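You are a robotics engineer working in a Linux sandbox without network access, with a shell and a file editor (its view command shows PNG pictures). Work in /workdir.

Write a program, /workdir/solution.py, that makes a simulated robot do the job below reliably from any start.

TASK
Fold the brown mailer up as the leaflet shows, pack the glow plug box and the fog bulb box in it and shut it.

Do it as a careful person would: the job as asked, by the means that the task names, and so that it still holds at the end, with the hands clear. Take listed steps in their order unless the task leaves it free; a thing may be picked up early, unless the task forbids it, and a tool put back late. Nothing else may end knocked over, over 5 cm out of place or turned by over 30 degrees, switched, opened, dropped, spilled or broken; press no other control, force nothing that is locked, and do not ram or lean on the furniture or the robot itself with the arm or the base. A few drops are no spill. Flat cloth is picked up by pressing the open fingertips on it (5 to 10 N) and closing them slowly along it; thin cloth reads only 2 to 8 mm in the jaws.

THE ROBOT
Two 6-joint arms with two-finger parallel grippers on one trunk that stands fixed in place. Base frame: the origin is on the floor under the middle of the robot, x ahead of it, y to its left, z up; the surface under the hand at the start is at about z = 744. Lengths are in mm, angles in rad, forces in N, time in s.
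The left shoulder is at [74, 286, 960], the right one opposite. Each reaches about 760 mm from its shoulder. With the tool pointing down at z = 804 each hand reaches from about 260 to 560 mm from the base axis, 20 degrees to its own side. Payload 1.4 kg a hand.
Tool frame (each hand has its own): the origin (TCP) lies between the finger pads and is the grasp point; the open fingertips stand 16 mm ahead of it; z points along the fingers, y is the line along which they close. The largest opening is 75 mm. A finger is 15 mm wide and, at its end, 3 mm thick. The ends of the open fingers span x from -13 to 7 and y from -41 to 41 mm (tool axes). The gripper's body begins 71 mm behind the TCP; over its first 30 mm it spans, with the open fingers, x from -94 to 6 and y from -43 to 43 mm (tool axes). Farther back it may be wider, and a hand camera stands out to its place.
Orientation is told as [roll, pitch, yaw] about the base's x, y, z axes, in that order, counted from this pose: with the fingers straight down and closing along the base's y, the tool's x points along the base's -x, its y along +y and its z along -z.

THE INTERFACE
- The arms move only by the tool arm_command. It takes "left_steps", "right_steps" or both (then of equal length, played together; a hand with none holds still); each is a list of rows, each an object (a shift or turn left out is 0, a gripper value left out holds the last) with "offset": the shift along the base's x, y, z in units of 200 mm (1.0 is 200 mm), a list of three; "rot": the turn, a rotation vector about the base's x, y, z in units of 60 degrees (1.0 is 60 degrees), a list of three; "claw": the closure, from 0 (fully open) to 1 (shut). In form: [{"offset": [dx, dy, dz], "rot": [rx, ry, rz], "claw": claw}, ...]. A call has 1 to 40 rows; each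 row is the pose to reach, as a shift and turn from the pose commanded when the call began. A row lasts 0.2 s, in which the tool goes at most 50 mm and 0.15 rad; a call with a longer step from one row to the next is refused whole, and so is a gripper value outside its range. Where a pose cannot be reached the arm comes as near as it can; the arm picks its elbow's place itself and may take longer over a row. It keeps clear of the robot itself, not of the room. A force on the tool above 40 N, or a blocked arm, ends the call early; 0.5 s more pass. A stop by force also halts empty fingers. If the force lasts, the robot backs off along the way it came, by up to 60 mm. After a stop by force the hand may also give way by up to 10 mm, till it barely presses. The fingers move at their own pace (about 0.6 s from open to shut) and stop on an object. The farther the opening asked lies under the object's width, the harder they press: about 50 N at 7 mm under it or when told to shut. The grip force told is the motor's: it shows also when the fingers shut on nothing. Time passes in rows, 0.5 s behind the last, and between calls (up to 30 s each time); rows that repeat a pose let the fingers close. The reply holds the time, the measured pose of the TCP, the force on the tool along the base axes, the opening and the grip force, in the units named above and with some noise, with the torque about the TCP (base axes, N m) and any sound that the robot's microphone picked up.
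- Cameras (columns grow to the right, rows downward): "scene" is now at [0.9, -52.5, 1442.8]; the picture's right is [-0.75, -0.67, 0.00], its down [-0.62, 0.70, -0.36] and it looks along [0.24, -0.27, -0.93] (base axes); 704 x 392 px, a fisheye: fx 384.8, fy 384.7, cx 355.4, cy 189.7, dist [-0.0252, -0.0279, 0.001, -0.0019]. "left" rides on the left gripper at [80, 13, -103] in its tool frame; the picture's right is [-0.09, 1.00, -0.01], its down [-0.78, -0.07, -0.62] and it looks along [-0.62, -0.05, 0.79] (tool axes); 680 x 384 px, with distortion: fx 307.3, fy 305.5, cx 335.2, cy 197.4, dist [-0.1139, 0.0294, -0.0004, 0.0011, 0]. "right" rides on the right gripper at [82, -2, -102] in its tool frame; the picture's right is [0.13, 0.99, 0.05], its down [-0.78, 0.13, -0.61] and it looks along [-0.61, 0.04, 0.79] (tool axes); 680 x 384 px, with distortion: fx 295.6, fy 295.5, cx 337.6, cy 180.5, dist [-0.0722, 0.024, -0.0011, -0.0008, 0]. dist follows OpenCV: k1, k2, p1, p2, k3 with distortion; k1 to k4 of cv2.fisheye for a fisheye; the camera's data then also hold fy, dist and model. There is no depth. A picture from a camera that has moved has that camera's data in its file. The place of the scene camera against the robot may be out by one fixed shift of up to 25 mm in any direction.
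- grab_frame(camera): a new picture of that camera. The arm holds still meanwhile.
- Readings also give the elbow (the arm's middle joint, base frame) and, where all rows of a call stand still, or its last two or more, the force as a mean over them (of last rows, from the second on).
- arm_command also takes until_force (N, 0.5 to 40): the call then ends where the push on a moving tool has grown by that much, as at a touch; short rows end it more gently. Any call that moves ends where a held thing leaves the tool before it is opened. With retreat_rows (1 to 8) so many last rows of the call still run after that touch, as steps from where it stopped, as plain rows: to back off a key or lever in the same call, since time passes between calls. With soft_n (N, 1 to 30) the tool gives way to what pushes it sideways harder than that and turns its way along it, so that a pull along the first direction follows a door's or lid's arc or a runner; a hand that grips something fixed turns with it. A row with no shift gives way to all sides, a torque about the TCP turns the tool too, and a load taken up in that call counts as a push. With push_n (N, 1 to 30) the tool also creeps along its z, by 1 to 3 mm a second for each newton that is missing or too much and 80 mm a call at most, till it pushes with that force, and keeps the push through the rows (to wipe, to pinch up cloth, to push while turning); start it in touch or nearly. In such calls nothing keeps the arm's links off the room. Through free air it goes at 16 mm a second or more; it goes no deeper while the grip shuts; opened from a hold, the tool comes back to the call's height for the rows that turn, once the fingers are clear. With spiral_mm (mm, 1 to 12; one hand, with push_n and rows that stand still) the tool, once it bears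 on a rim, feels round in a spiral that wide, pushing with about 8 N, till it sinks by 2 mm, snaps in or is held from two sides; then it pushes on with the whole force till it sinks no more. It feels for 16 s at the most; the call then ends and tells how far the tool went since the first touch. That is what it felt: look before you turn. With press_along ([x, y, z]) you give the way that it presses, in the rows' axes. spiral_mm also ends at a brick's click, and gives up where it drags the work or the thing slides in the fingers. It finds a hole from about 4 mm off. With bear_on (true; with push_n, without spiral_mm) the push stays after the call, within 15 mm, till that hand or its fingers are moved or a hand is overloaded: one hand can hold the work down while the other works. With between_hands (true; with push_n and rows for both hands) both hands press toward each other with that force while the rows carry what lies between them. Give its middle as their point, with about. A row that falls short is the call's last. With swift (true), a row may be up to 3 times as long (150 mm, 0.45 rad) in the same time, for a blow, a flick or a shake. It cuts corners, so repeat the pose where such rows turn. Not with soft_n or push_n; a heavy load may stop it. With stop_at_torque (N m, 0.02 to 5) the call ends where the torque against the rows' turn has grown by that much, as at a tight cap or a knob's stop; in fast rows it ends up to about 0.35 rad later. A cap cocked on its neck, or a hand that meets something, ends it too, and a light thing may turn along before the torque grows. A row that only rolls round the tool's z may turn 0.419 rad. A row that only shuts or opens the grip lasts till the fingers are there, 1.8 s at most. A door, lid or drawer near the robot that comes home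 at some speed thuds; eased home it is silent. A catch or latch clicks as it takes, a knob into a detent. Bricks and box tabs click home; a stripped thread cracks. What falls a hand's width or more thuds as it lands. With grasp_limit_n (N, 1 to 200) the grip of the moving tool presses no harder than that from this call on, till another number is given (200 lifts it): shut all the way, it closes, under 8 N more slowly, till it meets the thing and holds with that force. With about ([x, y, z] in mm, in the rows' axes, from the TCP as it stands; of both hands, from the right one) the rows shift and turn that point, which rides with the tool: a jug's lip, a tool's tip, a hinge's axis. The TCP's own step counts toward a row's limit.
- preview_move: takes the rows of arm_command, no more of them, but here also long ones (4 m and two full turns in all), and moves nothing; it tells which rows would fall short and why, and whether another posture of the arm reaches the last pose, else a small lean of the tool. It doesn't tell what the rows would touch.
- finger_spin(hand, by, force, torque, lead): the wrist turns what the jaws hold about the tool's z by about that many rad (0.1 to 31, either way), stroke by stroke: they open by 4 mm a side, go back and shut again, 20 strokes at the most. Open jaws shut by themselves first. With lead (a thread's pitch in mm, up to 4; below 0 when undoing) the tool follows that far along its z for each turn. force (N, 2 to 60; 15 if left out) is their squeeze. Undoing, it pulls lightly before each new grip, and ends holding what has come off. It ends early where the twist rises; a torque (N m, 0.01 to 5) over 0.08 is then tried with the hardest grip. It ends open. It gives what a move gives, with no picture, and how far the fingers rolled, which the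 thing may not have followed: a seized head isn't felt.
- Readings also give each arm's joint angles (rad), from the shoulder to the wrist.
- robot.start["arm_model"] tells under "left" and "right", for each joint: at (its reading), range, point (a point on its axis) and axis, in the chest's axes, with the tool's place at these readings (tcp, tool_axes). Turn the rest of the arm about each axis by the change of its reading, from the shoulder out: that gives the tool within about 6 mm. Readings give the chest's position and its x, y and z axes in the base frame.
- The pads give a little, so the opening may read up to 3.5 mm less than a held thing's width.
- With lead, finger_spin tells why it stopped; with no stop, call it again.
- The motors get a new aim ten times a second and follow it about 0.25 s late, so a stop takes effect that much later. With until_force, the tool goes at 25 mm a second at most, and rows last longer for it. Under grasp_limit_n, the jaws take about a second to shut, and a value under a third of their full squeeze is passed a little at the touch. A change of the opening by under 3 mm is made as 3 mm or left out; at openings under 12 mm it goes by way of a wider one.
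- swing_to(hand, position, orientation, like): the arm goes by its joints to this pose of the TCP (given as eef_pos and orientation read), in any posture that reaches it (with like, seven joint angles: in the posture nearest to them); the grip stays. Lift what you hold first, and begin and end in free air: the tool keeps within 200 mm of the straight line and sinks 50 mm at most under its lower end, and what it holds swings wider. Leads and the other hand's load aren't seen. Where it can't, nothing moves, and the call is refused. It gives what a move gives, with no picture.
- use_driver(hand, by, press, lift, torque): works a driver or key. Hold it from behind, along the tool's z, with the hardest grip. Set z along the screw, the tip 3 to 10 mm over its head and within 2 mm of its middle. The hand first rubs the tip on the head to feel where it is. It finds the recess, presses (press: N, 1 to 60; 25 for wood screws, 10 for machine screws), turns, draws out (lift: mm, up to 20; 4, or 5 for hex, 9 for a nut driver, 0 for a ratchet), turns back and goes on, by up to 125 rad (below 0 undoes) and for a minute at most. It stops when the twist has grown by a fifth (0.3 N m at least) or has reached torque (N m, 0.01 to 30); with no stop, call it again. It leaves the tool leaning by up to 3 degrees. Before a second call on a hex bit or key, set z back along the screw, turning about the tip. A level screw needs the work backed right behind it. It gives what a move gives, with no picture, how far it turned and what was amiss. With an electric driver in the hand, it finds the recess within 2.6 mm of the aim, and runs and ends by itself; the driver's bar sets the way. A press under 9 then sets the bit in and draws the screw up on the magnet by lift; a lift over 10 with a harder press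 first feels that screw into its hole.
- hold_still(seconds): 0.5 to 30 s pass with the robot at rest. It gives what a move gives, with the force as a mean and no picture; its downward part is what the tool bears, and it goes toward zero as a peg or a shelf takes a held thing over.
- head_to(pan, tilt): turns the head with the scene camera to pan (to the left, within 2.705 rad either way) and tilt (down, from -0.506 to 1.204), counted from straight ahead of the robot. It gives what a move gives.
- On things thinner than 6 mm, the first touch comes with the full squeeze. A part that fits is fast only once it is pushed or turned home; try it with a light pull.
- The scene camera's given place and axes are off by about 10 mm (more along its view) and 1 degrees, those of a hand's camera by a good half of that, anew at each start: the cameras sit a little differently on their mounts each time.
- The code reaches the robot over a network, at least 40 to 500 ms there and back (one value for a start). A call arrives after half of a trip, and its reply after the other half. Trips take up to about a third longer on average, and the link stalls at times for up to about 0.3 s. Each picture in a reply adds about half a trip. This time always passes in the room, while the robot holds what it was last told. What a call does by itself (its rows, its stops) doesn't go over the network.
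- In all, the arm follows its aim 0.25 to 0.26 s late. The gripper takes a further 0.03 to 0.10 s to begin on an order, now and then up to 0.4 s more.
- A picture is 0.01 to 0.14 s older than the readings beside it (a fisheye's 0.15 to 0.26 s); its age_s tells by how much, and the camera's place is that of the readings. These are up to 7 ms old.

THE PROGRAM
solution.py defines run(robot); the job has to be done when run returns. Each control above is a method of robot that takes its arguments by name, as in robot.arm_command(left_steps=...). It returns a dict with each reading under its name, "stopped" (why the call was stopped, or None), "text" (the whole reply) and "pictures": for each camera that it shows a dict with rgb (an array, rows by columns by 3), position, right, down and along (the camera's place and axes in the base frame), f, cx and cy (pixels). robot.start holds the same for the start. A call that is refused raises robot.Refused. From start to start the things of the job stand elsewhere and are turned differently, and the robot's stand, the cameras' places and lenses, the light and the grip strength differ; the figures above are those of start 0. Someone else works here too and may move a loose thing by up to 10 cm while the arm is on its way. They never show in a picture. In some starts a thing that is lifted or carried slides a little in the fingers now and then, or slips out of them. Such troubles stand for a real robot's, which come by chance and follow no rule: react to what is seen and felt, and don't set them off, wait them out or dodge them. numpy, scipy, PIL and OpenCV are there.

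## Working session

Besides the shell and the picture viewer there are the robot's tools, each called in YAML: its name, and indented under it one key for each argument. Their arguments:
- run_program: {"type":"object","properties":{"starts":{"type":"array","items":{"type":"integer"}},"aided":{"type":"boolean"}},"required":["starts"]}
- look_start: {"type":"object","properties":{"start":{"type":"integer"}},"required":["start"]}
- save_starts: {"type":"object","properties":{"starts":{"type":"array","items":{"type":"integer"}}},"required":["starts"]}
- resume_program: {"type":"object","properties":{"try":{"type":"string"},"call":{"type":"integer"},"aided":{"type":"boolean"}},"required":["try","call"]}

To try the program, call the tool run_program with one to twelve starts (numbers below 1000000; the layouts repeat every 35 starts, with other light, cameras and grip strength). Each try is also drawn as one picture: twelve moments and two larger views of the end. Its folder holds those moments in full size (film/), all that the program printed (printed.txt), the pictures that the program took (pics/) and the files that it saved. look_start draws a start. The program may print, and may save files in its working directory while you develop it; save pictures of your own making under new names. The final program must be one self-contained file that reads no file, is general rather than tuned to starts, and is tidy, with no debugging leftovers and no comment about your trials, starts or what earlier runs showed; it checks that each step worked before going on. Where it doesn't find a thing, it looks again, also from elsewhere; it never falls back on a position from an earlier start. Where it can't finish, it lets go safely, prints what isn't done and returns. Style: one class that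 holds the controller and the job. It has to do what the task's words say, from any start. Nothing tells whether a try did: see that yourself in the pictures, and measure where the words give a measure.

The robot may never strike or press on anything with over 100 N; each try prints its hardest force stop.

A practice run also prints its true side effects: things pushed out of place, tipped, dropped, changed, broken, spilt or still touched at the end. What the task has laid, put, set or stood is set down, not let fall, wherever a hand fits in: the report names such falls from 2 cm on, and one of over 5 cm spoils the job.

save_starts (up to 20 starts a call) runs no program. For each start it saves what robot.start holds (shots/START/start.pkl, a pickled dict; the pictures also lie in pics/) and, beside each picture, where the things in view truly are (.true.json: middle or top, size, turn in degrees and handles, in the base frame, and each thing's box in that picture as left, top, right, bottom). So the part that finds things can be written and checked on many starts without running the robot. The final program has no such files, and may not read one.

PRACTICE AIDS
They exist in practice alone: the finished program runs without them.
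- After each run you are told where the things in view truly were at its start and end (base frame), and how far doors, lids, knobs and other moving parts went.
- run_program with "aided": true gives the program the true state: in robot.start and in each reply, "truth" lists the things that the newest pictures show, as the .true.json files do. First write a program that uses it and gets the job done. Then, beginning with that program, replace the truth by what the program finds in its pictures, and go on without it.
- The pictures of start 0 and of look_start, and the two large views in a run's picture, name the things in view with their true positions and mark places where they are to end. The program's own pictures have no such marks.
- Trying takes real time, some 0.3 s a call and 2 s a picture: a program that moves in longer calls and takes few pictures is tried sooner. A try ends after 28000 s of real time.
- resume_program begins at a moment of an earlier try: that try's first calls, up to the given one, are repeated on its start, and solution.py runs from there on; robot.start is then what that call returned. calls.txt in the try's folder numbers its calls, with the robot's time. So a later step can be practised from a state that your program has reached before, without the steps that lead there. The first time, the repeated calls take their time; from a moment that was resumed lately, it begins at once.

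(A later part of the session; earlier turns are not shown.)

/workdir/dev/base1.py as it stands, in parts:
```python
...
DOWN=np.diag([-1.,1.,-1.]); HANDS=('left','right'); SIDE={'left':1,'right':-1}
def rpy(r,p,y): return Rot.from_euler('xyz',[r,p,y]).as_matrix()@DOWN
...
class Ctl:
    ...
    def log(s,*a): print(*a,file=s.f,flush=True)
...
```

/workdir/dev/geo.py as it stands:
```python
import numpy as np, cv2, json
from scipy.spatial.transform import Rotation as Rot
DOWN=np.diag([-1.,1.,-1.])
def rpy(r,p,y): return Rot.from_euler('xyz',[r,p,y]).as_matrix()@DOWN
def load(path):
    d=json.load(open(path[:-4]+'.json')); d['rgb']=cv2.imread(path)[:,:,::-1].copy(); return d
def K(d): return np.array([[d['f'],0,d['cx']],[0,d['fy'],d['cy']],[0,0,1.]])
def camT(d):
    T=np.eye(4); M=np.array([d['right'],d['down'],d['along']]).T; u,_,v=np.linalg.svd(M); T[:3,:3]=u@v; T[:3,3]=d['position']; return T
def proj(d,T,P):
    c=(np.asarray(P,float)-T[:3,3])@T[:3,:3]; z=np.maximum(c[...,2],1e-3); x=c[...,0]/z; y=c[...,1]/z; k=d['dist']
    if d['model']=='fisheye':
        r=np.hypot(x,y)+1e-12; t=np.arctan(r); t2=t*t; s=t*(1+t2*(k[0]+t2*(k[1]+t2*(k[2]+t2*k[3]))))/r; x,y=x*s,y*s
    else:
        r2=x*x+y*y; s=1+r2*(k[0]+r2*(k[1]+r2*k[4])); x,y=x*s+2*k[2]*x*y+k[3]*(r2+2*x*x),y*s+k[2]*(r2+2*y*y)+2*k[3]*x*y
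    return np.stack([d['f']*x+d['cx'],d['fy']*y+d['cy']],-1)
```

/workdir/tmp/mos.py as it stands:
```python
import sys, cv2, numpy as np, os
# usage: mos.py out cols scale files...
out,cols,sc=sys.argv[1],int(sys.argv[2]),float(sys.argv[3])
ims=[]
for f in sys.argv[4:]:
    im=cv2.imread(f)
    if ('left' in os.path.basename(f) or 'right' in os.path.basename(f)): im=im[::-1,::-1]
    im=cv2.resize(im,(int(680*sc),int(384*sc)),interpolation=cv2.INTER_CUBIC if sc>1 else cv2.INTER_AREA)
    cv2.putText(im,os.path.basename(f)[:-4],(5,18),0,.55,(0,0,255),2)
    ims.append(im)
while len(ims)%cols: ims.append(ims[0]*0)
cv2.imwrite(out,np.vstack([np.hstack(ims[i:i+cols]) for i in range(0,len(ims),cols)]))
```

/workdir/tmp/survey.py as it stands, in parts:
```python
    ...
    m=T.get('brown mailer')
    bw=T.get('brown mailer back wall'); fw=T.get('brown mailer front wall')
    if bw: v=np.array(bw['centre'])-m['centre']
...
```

```bash
cd /workdir && P=runs/013_start10/pics; python3 tmp/mos.py tmp/a.png 2 1 $P/003_scene.png $P/007_left.png $P/014_left.png $P/022_right.png $P/055_left.png $P/057_left.png $P/060_left.png $P/063_left.png; cat $P/003_scene.json; cat shots/10/pics/000_scene.true.json | head -c 3000
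```

```text
{"position": [40.5, 0.1, 1454.7], "right": [0.0013, -1.0, 0.0], "down": [-0.867, -0.0011, -0.4983], "along": [0.4983, 0.0006, -0.867], "f": 403.7, "cx": 340.4, "cy": 199.2, "fy": 403.6, "dist": [-0.0634, -0.0255, 0.0026, -0.0013], "model": "fisheye", "age_s": 0.186}{"time_s": 0.0, "things": [{"name": "brown mailer", "centre": [429.0, -73.0, 749.0], "size": [196.0, 113.0, 3.0], "yaw": -90.0, "tilt": 0, "foot_top_z": [748.0, 751.0], "box": [310, 350, 417, 408]}, {"name": "glow plug box", "centre": [341.0, -331.0, 760.0], "size": [99.0, 45.0, 24.0], "yaw": 115.0, "tilt": 0, "foot_top_z": [748.0, 772.0], "box": [465, 378, 519, 418]}, {"name": "brown mailer inside", "top": [433.0, -73.0, 751.0], "size": [152.0, 86.0], "yaw": -90.0}, {"name": "fog bulb box", "centre": [407.0, 386.0, 761.0], "size": [72.0, 37.0, 27.0], "yaw": -118.0, "tilt": 0, "foot_top_z": [748.0, 774.0], "box": [122, 366, 163, 402]}, {"name": "brown mailer right front ear", "centre": [348.0, -193.0, 749.0], "handles": [[352.0, -213.0, 749.0]], "moves": "turns", "axis": [-1.0, 0.0, 0.0], "pivot": [346.0, -169.0, 749.0], "now": -0.0, "shut_open": [90.0, 0.0], "box": [410, 393, 443, 420]}, {"name": "brown mailer left front ear", "centre": [347.0, 46.0, 749.0], "handles": [[351.0, 66.0, 749.0]], "moves": "turns", "axis": [1.0, 0.0, 0.0], "pivot": [345.0, 21.0, 749.0], "now": -0.0, "shut_open": [90.0, 0.0], "box": [286, 407, 316, 431]}, {"name": "brown mailer right outer wall", "centre": [430.0, -198.0, 749.0], "moves": "turns", "axis": [-1.0, 0.0, 0.0], "pivot": [430.0, -172.0, 749.0], "now": -0.0, "shut_open": [90.0, 0.0], "box": [401, 345, 445, 398]}, {"name": "brown mailer right wall top", "centre": [430.0, -228.0, 749.0], "moves": "turns", "axis": [-1.0, 0.0, 0.0], "pivot": [430.0, -225.0, 749.0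], "now": 0.0, "shut_open": [90.0, 0.0], "box": [431, 359, 445, 392]}, {"name": "brown mailer right inner wall", "centre": [430.0, -258.0, 749.0], "handles": [[430.0, -276.0, 749.0]], "moves": "turns", "axis": [-1.0, 0.0, 0.0], "pivot": [430.0, -232.0, 749.0], "now": 0.0, "shut_open": [90.0, 0.0], "box": [433, 343, 471, 392]}, {"name": "brown mailer left inner wall", "centre": [429.0, 111.0, 749.0], "handles": [[429.0, 129.0, 749.0]], "moves": "turns", "axis": [1.0, 0.0, 0.0], "pivot": [429.0, 85.0, 749.0], "now": 0.0, "shut_open": [90.0, 0.0], "box": [250, 361, 282, 408]}, {"name": "brown mailer left wall top", "centre": [429.0, 81.0, 749.0], "moves": "turns", "axis": [1.0, 0.0, 0.0], "pivot": [429.0, 78.0, 749.0], "now": 0.0, "shut_open": [90.0, 0.0]}, {"name": "brown mailer left outer wall", "centre": [429.0, 52.0, 749.0], "moves": "turns", "axis": [1.0, 0.0, 0.0], "pivot": [429.0, 25.0, 749.0], "now": -0.0, "shut_open": [90.0, 0.0], "box": [282, 358, 312, 411]}, {"name": "brown mailer front wall", "centre": [347.0, -74.0, 749.0], "moves": "turns", "axis": [0.0, 1.0, 0.0], "pivot": [373.0, -74.0, 749.0], "now": 0.0, "shut_open": [90.0, 0.0], "box": [313, 397, 418, 431]}, {"name": "brown mailer right back ear", "centre": [511.0, -193.0, 749.0], "handles": [[508.0, -213.0, 749.0]], "moves": "turns", "axis": [-1.0, 0.0, 0.0], "pivot": [513.0, -168.0, 749.0], "now": 0.0, "shut_open": [90.0, 0.0], "box": [398, 330, 423, 349]}, {"name": "brown mailer left b
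```

View /workdir/tmp/a.png

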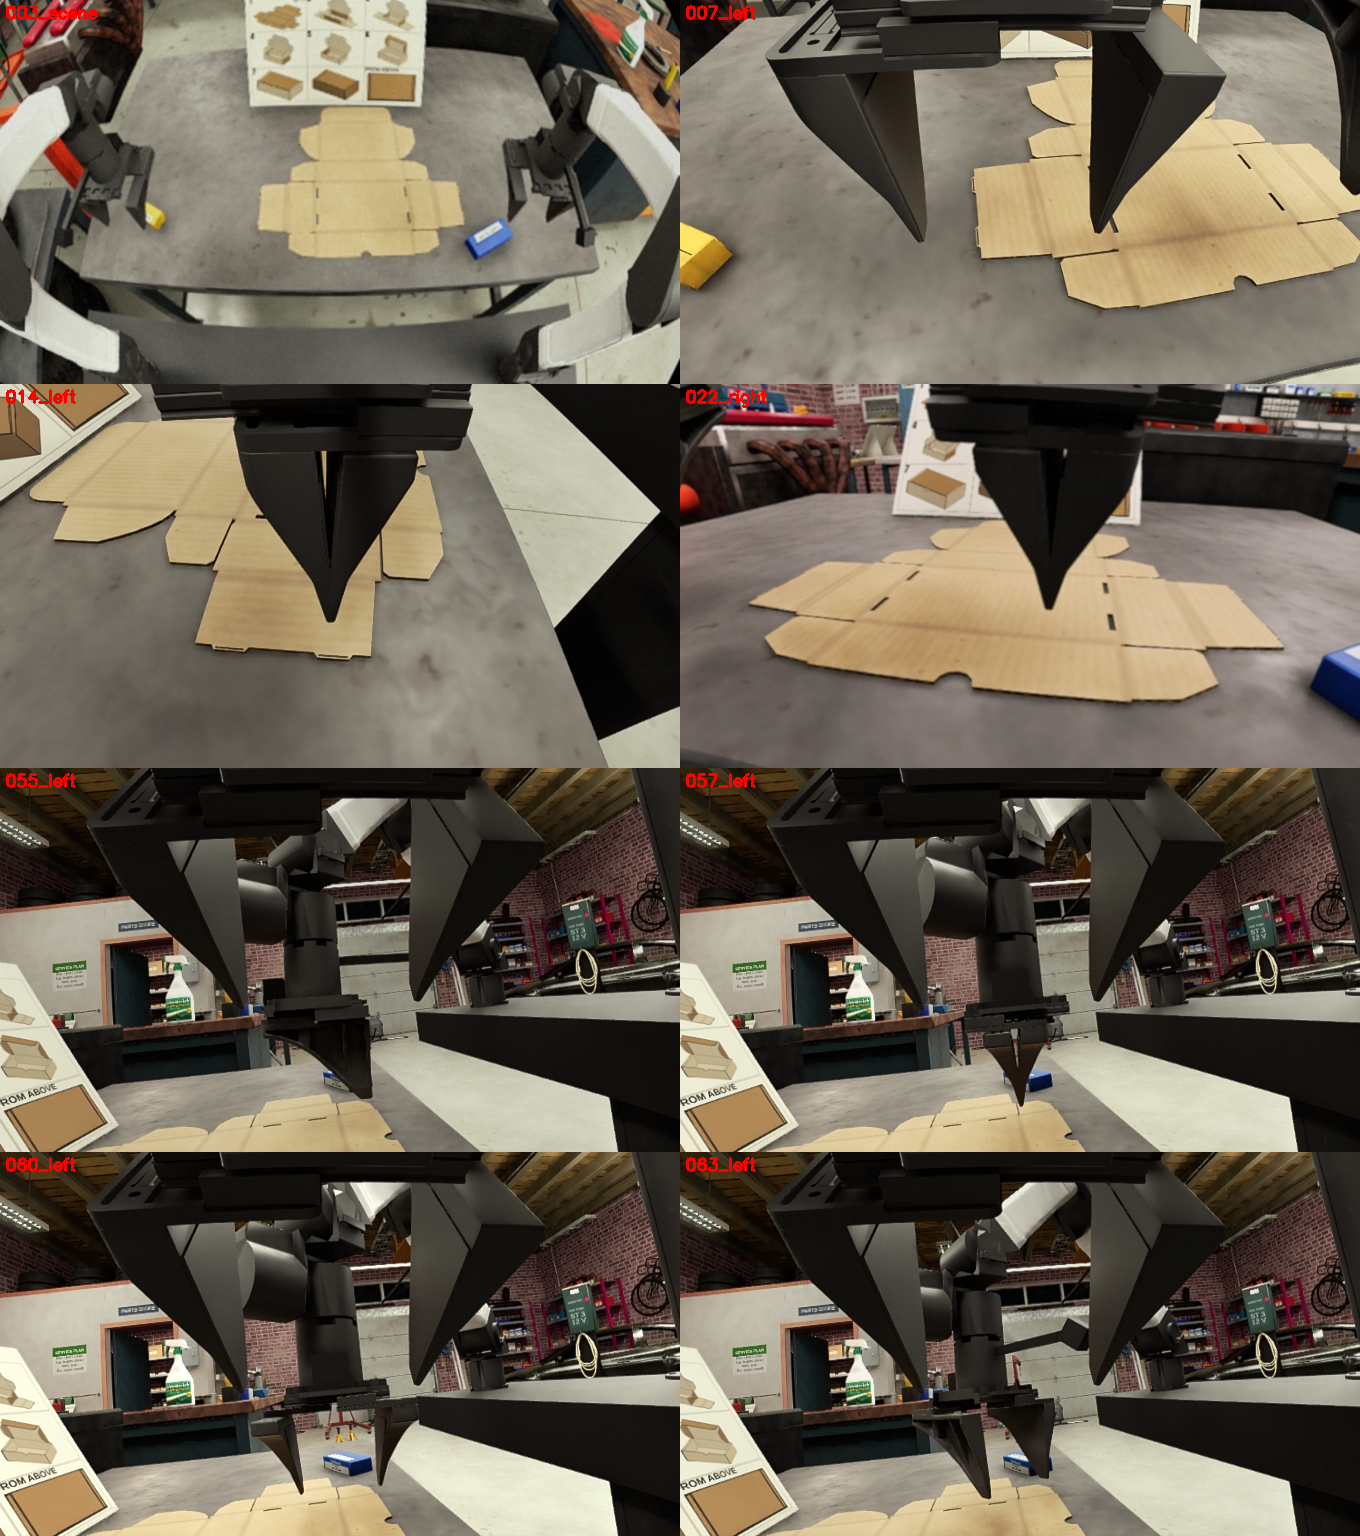

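```bash
cd /workdir && python3 tmp/mos.py tmp/a.png 6 0.38 $(for i in $(seq 0 34); do echo shots/$i/pics/000_scene.png; done)
```

```text
(no output)
```

View /workdir/tmp/a.png

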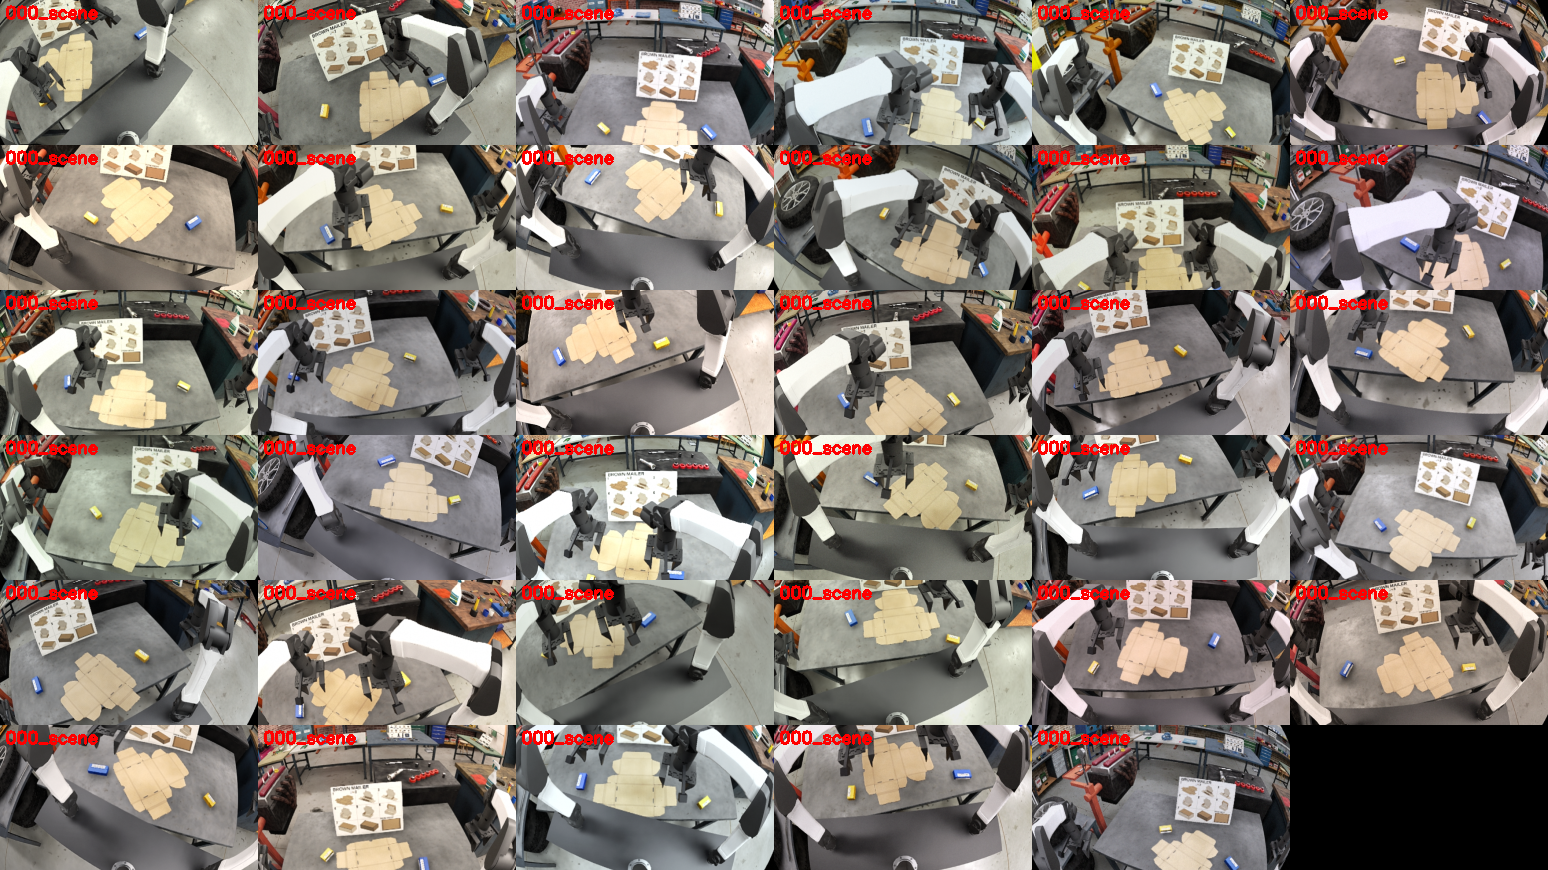

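```bash
cd /workdir && cat > dev/flat.py <<'E'
import numpy as np, cv2, pickle
from scipy.spatial.transform import Rotation as Rot
from scipy.ndimage import map_coordinates, gaussian_filter1d
from geo import *
np.set_printoptions(precision=2,suppress=True,linewidth=200)
HALF=[(-109.5,11),(-109.5,95),(-108,95),(-106,124),(-92,148),(-63,148),(-59.5,144),None,(-57.5,148),(-57.5,151.5),(-54,151.5),(-51,209.5),(-40,209.5),None,(-20,209.5),(20,209.5),None,(40,209.5),(51,209.5),(54,151.5),None,
(59.5,144),(63,148),(92,148),(106,124),(108,95),None,(112.5,95),(119.5,107),(134.5,120),(157,131),(197,131),(212,88),(220,87.5),None,(222,83),(252,83),None,(267,68),(267,0)]
def samples(half=HALF,step=4):
    P=[];N=[];I=[]
    for i,(a,b) in enumerate(zip(half,half[1:])):
        if a is None or b is None: continue
        a=np.array(a,float);b=np.array(b,float);L=np.linalg.norm(b-a);n=int(L/step)
        for t in (np.arange(n)+.5)/max(n,1):
            for s in(1,-1):
                p=a+(b-a)*t; d=(b-a)/L; P.append([p[0],s*p[1],3]); N.append([-d[1],s*d[0],0]); I.append(i)
    return np.array(P),np.array(N),np.array(I)
def se3(x):
    T=np.eye(4);T[:3,:3]=Rot.from_rotvec(x[3:6]).as_matrix();T[:3,3]=x[:3];return T
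def log3(T): return np.r_[T[:3,3],Rot.from_matrix(T[:3,:3]).as_rotvec()]
def feats(d):
    im=d['rgb'].astype(np.float32); b=cv2.GaussianBlur(im,(0,0),1)
    ch=np.log((b[...,0]+b[...,1]*.5+12)/(b[...,2]*1.5+12)); Y=b.mean(2)
    return im,ch,Y
def fit(d,T,P,N,dbg=None):
    """T: camera in the blank's frame"""
    im,ch,Y=feats(d); H,W=Y.shape
    def at(A,u): return map_coordinates(A,[u[...,1],u[...,0]],order=1,mode='constant',cval=np.nan)
    g=np.mgrid[-100:220:8,-80:80:8].reshape(2,-1).T; u=proj(d,T,np.c_[g,g[:,0]*0]); y=at(Y,u); c=at(ch,u); ok=y>.7*np.nanpercentile(y,85)
    cc,cy=np.median(c[ok]),np.median(y[ok])
    u=proj(d,T,P+N*40); y=at(Y,u); c=at(ch,u); ok=(y>.4*cy)&(c<cc-.15); tc,ty=np.median(c[ok]),np.median(y[ok])
    card=((ch>(cc+tc)/2)&(Y>.5*cy)).astype(np.float32)
    dark=cv2.dilate(cv2.morphologyEx((Y<.55*ty).astype(np.uint8),cv2.MORPH_OPEN,np.ones((9,9))),np.ones((5,5)))
    card[dark>0]=np.nan
    F=im[...,0]+.3*im[...,1]-.6*im[...,2]; F[dark>0]=np.nan
    x=np.zeros(6); sig=np.array([15,15,15,.08,.08,.08])
    for rng in [70,50,35,25,15,10,6,4,3,3]:
        Tc=T@se3(x); u=proj(d,Tc,P); t=proj(d,Tc,P+np.cross([0,0,1],N))-u; n=np.c_[-t[:,1],t[:,0]]; n/=np.linalg.norm(n,axis=1)[:,None]; n*=np.sign(((proj(d,Tc,P+N)-u)*n).sum(1))[:,None]
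        st=1 if rng>6 else .25; s=np.arange(-rng-4,rng+4.01,st)
        pr=at(card if rng>6 else F,u[:,None]+s[None,:,None]*n[:,None])
        gr=np.nan_to_num(-gaussian_filter1d(pr,2 if rng>6 else 3,axis=1,order=1,truncate=2.5)); gr[:,np.abs(s)>rng]=0
        k=(gr*np.exp(-.5*(s/rng)**2*(rng>6))).argmax(1); gm=gr[np.arange(len(k)),k]; cam=(P-Tc[:3,3])@Tc[:3,:3]
        ok=(gm>(.08 if rng>6 else 1.5))&(np.abs(s[k])<rng)&(np.hypot(cam[:,0],cam[:,1])<1.6*cam[:,2])
        r=s[k][ok]; J=np.array([((proj(d,T@se3(x+e*sig*1e-3),P)-u)*n).sum(1)[ok]/1e-3 for e in np.eye(6)]).T
        dx=np.zeros(6); sc=max(rng/6,.5)
        for it in range(8):
            w=1/(1+((r-J@dx)/sc/(3 if it<3 else 1))**2)/sc**2/(6 if rng>6 else 1); A=(J.T*w)@J+np.eye(6); dx=np.linalg.solve(A,(J.T*w)@r-x/sig)
        x+=dx*sig
    q=(u+s[k][:,None]*n)
    if dbg:
        o=cv2.resize(d['rgb'][:,:,::-1],None,fx=2,fy=2)
        for a in proj(d,T@se3(x),P): 
            if abs(a).max()<2000: cv2.circle(o,tuple(np.int32(a*2+1)),1,(0,0,255),-1)
        for a in q[ok]: cv2.circle(o,tuple(np.int32(a*2+1)),1,(0,255,0),-1)
        cv2.imwrite(dbg,o)
    return dict(T=T@se3(x),x=x,n=ok.sum(),rms=np.median(abs(r-J@dx)),q=q,ok=ok,nrm=n,cov=np.linalg.inv(A)*np.outer(sig,sig))
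def blank_truth(rec):
    pts=[];mod=[]
    piv={'front wall':(-56.5,0),'back wall':(56.5,0),'left outer wall':(0,98),'right outer wall':(0,-98),'left inner wall':(0,158),'right inner wall':(0,-158),'left wall top':(0,151.5),'right wall top':(0,-151.5),'lid':(109.5,0),'tuck flap':(220,0)}
    T={}
    for r in rec:
        for t in r.get('truth',[]): T[t['name'].replace('brown mailer','').strip()]=t
    for k in piv:
        if k in T: pts.append(T[k]['pivot']);mod.append(piv[k])
    pts=np.array(pts);mod=np.array(mod); a=pts[:,0]+1j*pts[:,1]; b=mod[:,0]+1j*mod[:,1]
    th=np.angle(((a-a.mean())*np.conj(b-b.mean())).sum()); c=a.mean()-b.mean()*np.exp(1j*th)
    return se3([c.real,c.imag,(np.mean(T['']['foot_top_z'])*2+T['']['centre'][2])/3-1.5,0,0,th])
if __name__=='__main__':
    P,N,I=samples(); out={}
    for st in (10,9,7,16):
        rec=pickle.load(open(f'runs/013_start{st}/rec.pkl','rb')); B=blank_truth(rec); print(st,log3(B)); out[st]=(B,[])
        for r in rec:
            if 'pic' in r and r['n']<47:
                c,d=r['pic']
                try: f=fit(d,np.linalg.inv(B)@camT(d),P,N,f'tmp/f_{st}_{r["n"]}_{c}.png')
                except Exception as e: print(r['n'],c,'fail',e); continue
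                Tw=B@f['T']; T0=camT(d)
                print(r['n'],c[0],f['n'],'%.2f'%f['rms'],f['x'][:3],np.degrees(f['x'][3:]),'sd',np.sqrt(np.diag(f['cov']))[:3].max().round(2))
                out[st][1].append((r['n'],c,d,r['state'],f))
    pickle.dump(out,open('tmp/fits.pkl','wb'))
E
python3 dev/flat.py 2>&1 | cut -c1-110
```

```text
10 [429.5  -73.49 747.83   0.     0.     0.  ]
3 s 330 0.26 [ 2.63 -2.02 17.28] [0.35 0.27 0.9 ] sd 2.18
4 l 183 0.24 [ 9.6   0.51 -2.91] [-0.33 -3.61  2.08] sd 0.64
5 r 244 0.24 [ -0.64  -9.66 -11.66] [-3.47 -1.94  1.66] sd 0.47
7 l 255 0.23 [ 8.48  1.21 -2.48] [ 0.36 -3.31  2.56] sd 0.29
8 r 258 0.24 [  2.83  -8.44 -14.01] [-2.92 -0.87  2.71] sd 0.43
10 l 131 0.24 [ 9.43  2.07 -2.38] [ 0.32 -3.3   2.26] sd 0.47
11 r 219 0.25 [  4.28  -8.55 -13.95] [-3.1  -1.41  2.47] sd 0.39
13 l 199 0.25 [ 9.38 -1.3  -0.62] [-0.36 -2.62  2.6 ] sd 0.2
14 r 148 0.24 [  7.94  -5.03 -10.67] [-2.09 -3.82  0.42] sd 0.41
16 l 189 0.23 [ 8.28  0.7  -0.05] [-0.23 -3.25  2.67] sd 0.28
17 r 253 0.25 [  7.38  -7.49 -11.02] [-3.17 -2.42  1.03] sd 0.22
19 l 202 0.25 [ 8.72  0.37 -1.5 ] [ 0.47 -3.18  2.83] sd 0.35
20 r 285 0.24 [  3.83  -3.21 -16.73] [-2.54 -1.29  3.23] sd 0.32
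22 l 187 0.25 [10.39  0.8  -1.49] [ 0.08 -3.3   2.5 ] sd 0.48
23 r 173 0.28 [  0.23  -5.67 -16.28] [-2.96 -1.    1.77] sd 0.59
25 l 215 0.24 [ 8.96  0.91 -1.64] [ 0.09 -3.48  2.39] sd 0.22
26 r 208 0.25 [  0.85  -8.33 -13.26] [-3.14 -1.07  1.65] sd 0.18
28 l 165 0.23 [ 8.72  0.82 -0.59] [-0.26 -3.63  2.83] sd 0.58
29 r 163 0.22 [ -2.01  -7.13 -16.5 ] [-2.22 -0.24 -0.1 ] sd 0.14
31 l 249 0.24 [ 8.8  -1.42 -2.7 ] [-0.35 -2.62  2.76] sd 0.17
32 r 202 0.23 [  6.69  -1.46 -15.28] [-1.57 -3.65 -0.18] sd 0.31
34 l 175 0.23 [ 8.47  2.61 -2.05] [ 0.64 -2.99  2.46] sd 0.62
35 r 217 0.25 [  1.32  -6.24 -15.61] [-2.11 -0.41  3.52] sd 0.41
37 l 231 0.25 [9.07 0.33 0.08] [-0.37 -2.28  3.39] sd 0.21
38 r 158 0.24 [  5.89   4.17 -12.24] [ 0.51 -3.88 -0.65] sd 0.57
40 l 230 0.25 [ 9.62  0.05 -0.04] [-0.65 -2.57  3.38] sd 0.26
41 r 225 0.25 [  6.1   -0.84 -13.37] [-0.58 -3.46 -1.07] sd 0.16
43 l 200 0.24 [ 8.88  1.18 -1.49] [ 0.27 -3.26  2.43] sd 0.43
44 r 266 0.24 [  3.07  -7.39 -13.83] [-2.82 -0.99  2.83] sd 0.39
9 [362.93  35.29 740.17   0.     0.     0.1 ]
3 s 330 0.25 [-5.33  1.84 15.22] [ 0.02 -0.55  0.6 ] sd 2.47
4 l 246 0.24 [-0.06 -2.29  8.74] [-2.62  0.82 -2.57] sd 0.42
5 r 214 0.24 [ 4.88  1.63 -5.55] [-0.66 -1.37 -1.97] sd 0.57
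7 l 249 0.24 [-3.09 -2.25  8.07] [-1.91 -0.04 -2.96] sd 0.33
8 r 186 0.25 [ 3.71  0.59 -4.7 ] [-1.82 -1.07 -2.05] sd 0.44
10 l 179 0.26 [-1.05 -2.49  8.72] [-2.32  0.05 -3.  ] sd 0.48
11 r 123 0.27 [ 6.58 -0.19 -5.83] [-1.9  -1.49 -2.11] sd 0.76
13 l 220 0.25 [-8.86 -0.53  9.96] [-1.45  2.45 -1.54] sd 0.15
14 r 229 0.25 [ 4.06  7.6  -7.12] [ 1.64 -1.02 -1.45] sd 0.17
16 l 236 0.25 [-7.54 -2.13 10.28] [-2.18  1.3  -1.85] sd 0.22
17 r 189 0.23 [ 4.75  4.99 -5.05] [ 0.18 -1.36 -2.3 ] sd 0.33
19 l 201 0.24 [-2.1   1.17  5.22] [-1.55  0.22 -3.27] sd 0.24
20 r 204 0.24 [ 2.23  0.84 -4.7 ] [-1.96 -0.86 -1.69] sd 0.26
22 l 158 0.25 [ 1.91 -0.49  7.13] [-2.3  -0.38 -2.38] sd 0.44
23 r 162 0.46 [ 5.92 -0.46 -5.3 ] [-1.1  -1.34 -2.11] sd 0.41
25 l 142 0.23 [-1.6  -1.72  8.3 ] [-2.25  0.13 -2.24] sd 0.46
26 r 168 0.24 [ 5.19 -0.22 -3.37] [-1.17 -1.33 -2.24] sd 0.68
28 l 160 0.24 [-0.06  0.33  5.52] [-1.51 -0.48 -0.89] sd 0.34
29 r 163 0.03 [ 4.88 -0.63 -4.89] [ 0.17 -1.8  -2.23] sd 0.32
31 l 223 0.24 [-7.9   2.91  4.89] [-1.21  2.33 -1.04] sd 0.21
32 r 227 0.24 [ 5.54  7.9  -6.38] [ 1.78 -0.34 -0.92] sd 0.2
34 l 179 0.24 [0.33 0.85 7.85] [-1.21 -0.44 -3.48] sd 0.39
35 r 142 0.24 [ 1.96 -0.66 -2.76] [-3.05 -0.45 -1.18] sd 0.65
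37 l 245 0.24 [-8.4   7.34  9.01] [ 0.34  2.69 -0.62] sd 0.22
38 r 245 0.25 [ 0.79 12.2  -6.49] [ 2.53  0.94 -0.27] sd 0.24
40 l 256 0.25 [-7.91  3.62  7.37] [-0.41  2.36 -0.33] sd 0.17
41 r 236 0.23 [ 2.5   8.6  -7.24] [ 2.43  0.37 -0.62] sd 0.24
43 l 232 0.25 [-2.46 -1.08  8.32] [-1.83  0.05 -3.09] sd 0.34
44 r 173 0.24 [ 3.16 -0.53 -3.79] [-2.16 -1.14 -1.82] sd 0.33
7 [390.95 -89.06 745.17   0.     0.     0.23]
3 s 323 0.25 [ 1.49 -0.2  19.15] [-0.7   1.03  0.01] sd 2.18
4 l 144 0.25 [-1.31 -4.39  3.4 ] [-0.8  -1.14  1.12] sd 0.71
5 r 236 0.25 [-9.32 -1.01 -0.47] [-1.21  1.06  0.82] sd 0.52
7 l 201 0.24 [-2.98 -5.85  3.16] [-0.76 -1.    1.17] sd 0.31
8 r 239 0.25 [-9.95 -0.44 -1.37] [-0.56  0.55  0.44] sd 0.43
10 l 123 0.28 [-1.14 -2.77  3.55] [-0.29 -1.13  0.86] sd 0.64
11 r 184 0.24 [-9.97  0.01 -0.97] [-0.71  0.49  0.67] sd 0.43
13 l 216 0.25 [-5.32 -3.71  3.07] [0.1  0.09 1.56] sd 0.21
14 r 179 0.25 [-7.99 -4.45 -1.99] [-0.95  0.26  0.53] sd 0.2
16 l 185 0.25 [-5.56 -4.3   4.23] [-0.57 -0.41  1.68] sd 0.25
17 r 209 0.24 [-8.52 -2.23 -1.11] [-0.91  0.61  0.25] sd 0.23
19 l 173 0.24 [-2.16 -3.99  2.71] [-0.43 -0.91  1.19] sd 0.28
20 r 233 0.24 [-11.31   0.03  -1.41] [-0.23  0.5   0.2 ] sd 0.35
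22 l 156 0.25 [-1.53 -4.99  3.26] [-0.94 -1.01  1.36] sd 0.42
23 r 156 0.47 [-12.04   0.62  -2.49] [-0.54  0.71  0.5 ] sd 0.4
25 l 178 0.25 [-3.43 -5.22  3.63] [-0.76 -1.07  1.26] sd 0.54
26 r 147 0.24 [-9.8  -0.18 -1.07] [-0.74  0.83  0.48] sd 0.19
28 l 179 0.23 [-2.75 -3.83  1.57] [-0.46 -1.27  1.97] sd 0.73
29 r 157 0.25 [-8.39  1.59 -2.26] [-0.79  0.93  0.28] sd 0.15
31 l 211 0.25 [-5.42 -1.93  0.48] [ 0.11 -0.1   1.76] sd 0.29
32 r 190 0.24 [-6.51 -3.65 -3.4 ] [-1.04  0.25  0.42] sd 0.34
34 l 142 0.24 [-1.72 -3.9   4.87] [-0.59 -1.3   0.77] sd 0.36
35 r 177 0.25 [-9.29  1.25 -0.12] [-0.53  0.1   0.44] sd 0.39
37 l 262 0.25 [-4.93  1.68  2.71] [ 0.84 -0.07  2.04] sd 0.28
38 r 168 0.25 [-6.31  0.78 -1.39] [-0.67  0.13 -0.14] sd 0.46
40 l 248 0.25 [-5.51 -0.63  2.59] [ 0.34 -0.13  2.25] sd 0.32
41 r 244 0.26 [-6.84 -1.31 -1.61] [-1.11  0.23 -0.19] sd 0.15
43 l 173 0.26 [-2.45 -4.45  3.03] [-0.61 -0.99  1.07] sd 0.32
44 r 253 0.26 [-9.84  0.97 -1.02] [-0.49  0.37  0.54] sd 0.38
16 [426.29 -49.38 735.83   0.     0.    -0.14]
3 s 330 0.25 [-4.19 11.49  8.8 ] [ 0.64  0.35 -0.03] sd 2.35
4 l 153 0.22 [3.82 4.65 1.34] [ 1.32 -1.33 -2.41] sd 1.18
5 r 220 0.24 [-10.96  -0.23  -6.83] [-1.5   1.87 -2.66] sd 0.56
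7 l 242 0.24 [ 7.13  7.22 -1.13] [ 2.2   0.19 -1.24] sd 0.38
8 r 198 0.24 [-11.2    0.2   -7.54] [-1.64  1.88 -2.68] sd 0.38
10 l 147 0.26 [7.63 7.29 0.11] [ 2.13 -0.1  -1.71] sd 0.47
11 r 194 0.24 [-11.33  -0.95  -7.65] [-1.83  1.8  -2.56] sd 0.59
13 l 202 0.24 [ 6.89 -6.84 -3.21] [ 0.   -1.49 -2.91] sd 0.29
14 r 218 0.28 [-10.38   3.54  -7.94] [-0.23  1.44 -2.68] sd 0.19
16 l 187 0.23 [ 8.94  0.61 -2.4 ] [ 1.32 -1.3  -2.36] sd 0.58
17 r 220 0.24 [-9.94  2.65 -7.41] [-0.96  1.58 -3.13] sd 0.25
19 l 154 0.24 [10.69  3.18  0.86] [ 2.34 -0.06 -0.46] sd 0.61
20 r 231 0.25 [-11.97   1.    -8.98] [-1.46  1.81 -2.57] sd 0.24
22 l 198 0.25 [ 6.94  5.45 -1.17] [ 1.88  0.24 -1.89] sd 0.69
23 r 171 0.27 [-11.35   0.27  -8.55] [-1.32  1.58 -2.77] sd 0.4
25 l 234 0.25 [ 6.08  6.19 -1.29] [ 1.7  -0.21 -2.29] sd 0.26
26 r 152 0.24 [-10.09   0.46  -7.54] [-1.25  1.71 -2.9 ] sd 0.21
28 l 187 0.22 [-0.2   7.27 -1.42] [ 0.57  0.07 -2.9 ] sd 0.38
29 r 176 0.23 [-11.1   -0.22  -6.81] [-0.76  1.71 -3.2 ] sd 0.15
31 l 246 0.25 [ 3.86 -8.37 -3.04] [-0.32 -1.3  -3.13] sd 0.2
32 r 180 0.25 [-10.51   4.09  -9.38] [-0.07  1.85 -2.47] sd 0.23
34 l 122 0.24 [4.51 8.65 4.1 ] [ 1.67  1.14 -0.64] sd 1.75
35 r 128 0.24 [-12.03  -0.31  -7.08] [-2.12  1.9  -2.39] sd 0.48
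37 l 266 0.25 [ 0.46 -8.02 -1.34] [-1.83 -0.93 -2.34] sd 0.23
38 r 190 0.25 [-13.73   7.45  -7.46] [ 0.35  2.44 -2.49] sd 0.32
40 l 214 0.24 [ 3.19 -5.86 -2.13] [-1.43 -0.92 -2.84] sd 0.45
41 r 269 0.26 [-11.75   5.71  -7.89] [ 0.24  2.22 -2.76] sd 0.15
43 l 190 0.24 [ 7.13  7.63 -0.7 ] [ 2.07  0.33 -1.38] sd 0.53
44 r 243 0.25 [-11.72   1.04  -7.31] [-1.62  1.74 -2.54] sd 0.4
```

```bash
cd /workdir && cat > dev/kin.py <<'E'
import numpy as np, pickle
from flat import *
from scipy.optimize import least_squares
SIDE={'left':1,'right':-1}
def rv(v): return Rot.from_rotvec(v).as_matrix()
def ik(h,p,R):
    w=p-166.3*R[:,2]-44*R[:,0]-[60,300*SIDE[h],960]
    a=np.arctan2(w[1],w[0])
    f,ps,ch=Rot.from_matrix(rv([0,0,-a])@R@DOWN).as_euler('YXZ')
    r=np.hypot(w[0],w[1])-20+74*np.sin(f); z=w[2]+74*np.cos(f)
    l2=np.hypot(245,60); c=(r*r+z*z-264**2-l2**2)/(2*264*l2)
    e=np.arccos(np.clip(c,-1,1)); q2=np.arctan2(r,z)-np.arctan2(l2*np.sin(e),264+l2*np.cos(e)); q3=e+np.arctan2(60,245)
    return np.array([a,q2,q3,f+np.pi-q2-q3,ps,ch])
def fk(h,q):
    a,q2,q3,q4,ps,ch=q; f=q2+q3+q4-np.pi; e=q2+q3-np.arctan2(60,245); l2=np.hypot(245,60)
    r=20+264*np.sin(q2)+l2*np.sin(e)-74*np.sin(f); z=264*np.cos(q2)+l2*np.cos(e)-74*np.cos(f)
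    R=rv([0,0,a])@Rot.from_euler('YXZ',[f,ps,ch]).as_matrix()@DOWN; T=np.eye(4); T[:3,:3]=R
    T[:3,3]=np.array([60+r*np.cos(a),300*SIDE[h]+r*np.sin(a),960+z])+166.3*R[:,2]+44*R[:,0]; return T
if __name__=='__main__':
  out=pickle.load(open('tmp/fits.pkl','rb'))
  for st,(B,L) in out.items():
    for h in SIDE:
        D=[];qp=None
        for n,c,d,s,f in L:
            if c!=h: continue
            T=np.eye(4);T[:3,:3]=rpy(*s[h+'_orientation']);T[:3,3]=s[h+'_eef_pos']; q=ik(h,T[:3,3],T[:3,:3])
            D.append((q,np.linalg.inv(T)@camT(d),B@f['T'],f['cov'],np.zeros(6) if qp is None else np.tanh((q-qp)/.02)));qp=q
        M=D[0][1]; 
        tipc=np.linalg.inv(M)@[0,0,16,1]
        for mode in (0,1,2):
            def res(x,raw=0):
                o=[];t=[]
                for q,M,Tw,cov,sg in D:
                    dq=x[:6].copy(); T0=fk(h,q); rr=np.hypot(T0[0,3]-60,T0[1,3]-300*SIDE[h])
                    if mode>0: dq[1]+=x[12]*np.sin(q[1]); dq[2]+=x[13]*np.sin(q[1]+q[2]-.24); dq[3]+=x[14]*np.sin(q[1]+q[2]+q[3]); dq[4]+=x[15]*np.sin(q[4])
                    if mode>1: dq+=x[16:22]*sg
                    Tm=fk(h,q+dq)@M@se3(x[6:12]); e=log3(np.linalg.inv(Tw)@Tm)
                    t.append(np.r_[(Tm@tipc-Tw@tipc)[:3],np.degrees(e[3:])]); o.append(t[-1]/[.5,.5,.5,.15,.15,.15])
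                return np.array(t) if raw else np.r_[np.ravel(o),x/np.r_[[.03]*6,5,5,5,[.015]*3,[.02]*4,[.005]*6]]
            x=least_squares(res,np.zeros(22),x_scale=np.r_[[.03]*6,5,5,5,[.015]*3,[.02]*10]).x; t=res(x,1)
            print(st,h[0],mode,'dq',np.degrees(x[:6]).round(1),'m',x[6:9].round(1),np.degrees(x[9:12]).round(1),'rms',np.sqrt((t**2).mean(0)),np.degrees(x[12:16]).round(1) if mode==1 else np.degrees(x[16:]) if mode else '')
        e=np.array([(fk(h,q+x[:6])@[0,0,16,1]-fk(h,q)@[0,0,16,1])[:3] for q,*_ in D]); print('     tip err mean',e.mean(0),'sd',e.std(0))
E
python3 dev/kin.py
```

```text
10 l 0 dq [ 0.3 -0.1 -0.1  0.  -0.9 -3.5] m [ 1.2  0.  -1.1] [ 0.1 -0.5  0.6] rms [0.45 0.96 0.7  0.14 0.16 0.19] 
10 l 1 dq [ 0.3 -0.4  0.   0.1 -0.9 -3.5] m [ 1.2 -0.6 -0.3] [ 0.2 -0.5  0.6] rms [0.37 0.88 0.61 0.13 0.17 0.18] [ 0.3 -0.2  0.7  0. ]
10 l 2 dq [ 0.3 -0.3  0.1 -0.  -0.9 -3.5] m [ 1.2 -0.1 -0.9] [ 0.2 -0.5  0.6] rms [0.39 0.74 0.62 0.13 0.15 0.16] [-0.08 -0.05 -0.03 -0.01  0.05 -0.07]
     tip err mean [0.76 0.61 1.41] sd [1.29 1.23 0.45]
10 r 0 dq [ 0.2 -1.7  3.4 -4.5  0.3 -2. ] m [ -1.5   0.7 -17.6] [-0.3 -0.8  0.4] rms [1.47 1.76 1.31 0.18 0.18 0.2 ] 
10 r 1 dq [ 0.1 -2.6  2.4 -4.4  0.5 -2. ] m [ -1.6   0.2 -16.4] [-0.2 -0.8  0.3] rms [0.86 1.64 0.84 0.23 0.25 0.15] [ 1.2  1.3  0.3 -0.5]
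10 r 2 dq [ 0.1 -2.6  2.4 -4.5  0.5 -2. ] m [ -1.7   0.7 -16.9] [-0.2 -0.9  0.3] rms [0.83 1.61 0.64 0.22 0.23 0.16] [-0.03 -0.13 -0.05  0.    0.02  0.04]
     tip err mean [8.4  6.75 6.12] sd [1.31 2.12 3.9 ]
9 l 0 dq [ 0.2 -1.6  3.1 -3.6 -0.4  1.9] m [0.1 5.3 5.6] [-0.1 -0.2 -0.6] rms [1.32 1.5  1.52 0.2  0.22 0.18] 
9 l 1 dq [ 0.2 -2.4  2.7 -3.5 -0.5  1.9] m [0.2 4.8 6.9] [-0.  -0.2 -0.6] rms [0.98 1.45 1.02 0.26 0.25 0.16] [ 1.2  0.6  0.2 -0.2]
9 l 2 dq [ 0.2 -2.5  3.  -3.6 -0.5  1.9] m [0.3 5.1 6.6] [ 0.  -0.2 -0.6] rms [0.88 1.44 1.02 0.23 0.24 0.17] [ 0.01 -0.1  -0.08 -0.05  0.02  0.03]
     tip err mean [ 1.6  -2.02  2.86] sd [1.09 0.82 3.07]
9 r 0 dq [ 1.  -0.3  0.5 -0.5 -2.9 -0.4] m [ 2.8  3.7 -5.8] [-0.5  0.3  0.1] rms [0.66 0.92 0.79 0.16 0.12 0.15] 
9 r 1 dq [ 1.  -0.5  0.5 -0.3 -2.8 -0.4] m [ 2.9  2.9 -4.8] [-0.5  0.3  0.1] rms [0.53 0.89 0.75 0.14 0.12 0.12] [ 0.2 -0.2  1.  -0.2]
9 r 2 dq [ 1.  -0.4  0.7 -0.5 -2.8 -0.4] m [ 2.8  3.5 -5.5] [-0.5  0.2  0.1] rms [0.49 0.72 0.56 0.12 0.12 0.11] [-0.1  -0.1  -0.07 -0.05 -0.01 -0.08]
     tip err mean [-0.5  -2.42 -0.67] sd [1.16 1.31 1.85]
7 l 0 dq [ 0.  -0.8  1.4 -1.4  0.1 -0.9] m [-5.5 -1.4  2.9] [ 0.3 -0.3  0.6] rms [0.63 0.93 1.03 0.2  0.19 0.18] 
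7 l 1 dq [ 0.1 -1.3  1.4 -1.4  0.  -1. ] m [-5.6 -1.8  3.6] [ 0.4 -0.3  0.6] rms [0.56 0.88 0.86 0.21 0.2  0.17] [ 0.6 -0.1  0.5  0.1]
7 l 2 dq [ 0.1 -1.2  1.8 -1.5  0.  -1. ] m [-5.5 -1.4  3.2] [ 0.4 -0.2  0.6] rms [0.45 0.83 0.86 0.2  0.2  0.15] [-0.05 -0.08 -0.09 -0.05 -0.   -0.05]
     tip err mean [-1.73  1.73 -0.02] sd [0.72 0.68 1.19]
7 r 0 dq [-0.5 -0.2  0.5 -0.3  0.5  0.7] m [-6.8  0.7 -0.7] [-0.6  0.1  0.4] rms [0.6  0.94 0.66 0.21 0.2  0.17] 
7 r 1 dq [-0.5 -0.5  0.8 -0.2  0.5  0.7] m [-6.8  0.2 -0. ] [-0.6  0.1  0.3] rms [0.51 0.82 0.49 0.17 0.23 0.16] [ 0.4 -0.4  0.8  0.3]
7 r 2 dq [-0.5 -0.4  1.  -0.4  0.5  0.7] m [-6.8  0.8 -0.8] [-0.6  0.1  0.4] rms [0.42 0.68 0.32 0.17 0.21 0.14] [-0.1  -0.1  -0.07 -0.04 -0.03 -0.05]
     tip err mean [-2.24 -2.93 -0.92] sd [0.48 0.79 0.6 ]
16 l 0 dq [ 1.4  1.  -1.6  2.7 -1.3 -0.4] m [3.  0.3 2.6] [-0.2 -0.5 -0.4] rms [1.67 1.99 1.27 0.23 0.19 0.15] 
16 l 1 dq [ 1.4  1.2 -0.6  2.8 -1.2 -0.3] m [ 3.  -0.6  3.1] [-0.2 -0.5 -0.4] rms [1.19 1.69 0.98 0.25 0.26 0.17] [-0.4 -1.4  1.3  0.6]
16 l 2 dq [ 1.4  1.4 -0.1  2.7 -1.2 -0.3] m [3.  0.1 2.2] [-0.3 -0.5 -0.4] rms [1.08 1.54 0.9  0.25 0.24 0.15] [-0.14 -0.06 -0.11 -0.08 -0.03 -0.16]
     tip err mean [-10.96   8.99  -5.98] sd [1.22 2.98 3.14]
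16 r 0 dq [ 0.4 -0.4  0.8 -0.9 -1.   2.6] m [-6.   3.3 -8.5] [-0.6  0.6  0.2] rms [0.46 1.05 0.53 0.19 0.15 0.15] 
16 r 1 dq [ 0.4 -0.8  0.7 -0.6 -0.9  2.6] m [-5.7  2.4 -7.2] [-0.6  0.5  0.2] rms [0.36 0.92 0.42 0.14 0.18 0.13] [ 0.4 -0.1  1.  -0.3]
16 r 2 dq [ 0.4 -0.7  0.3 -0.8 -0.9  2.6] m [-5.8  2.7 -7.8] [-0.6  0.5  0.1] rms [0.27 0.86 0.36 0.15 0.16 0.11] [-0.08 -0.03  0.02 -0.    0.02 -0.06]
     tip err mean [ 3.23 -0.44  2.52] sd [1.13 1.33 1.5 ]
```

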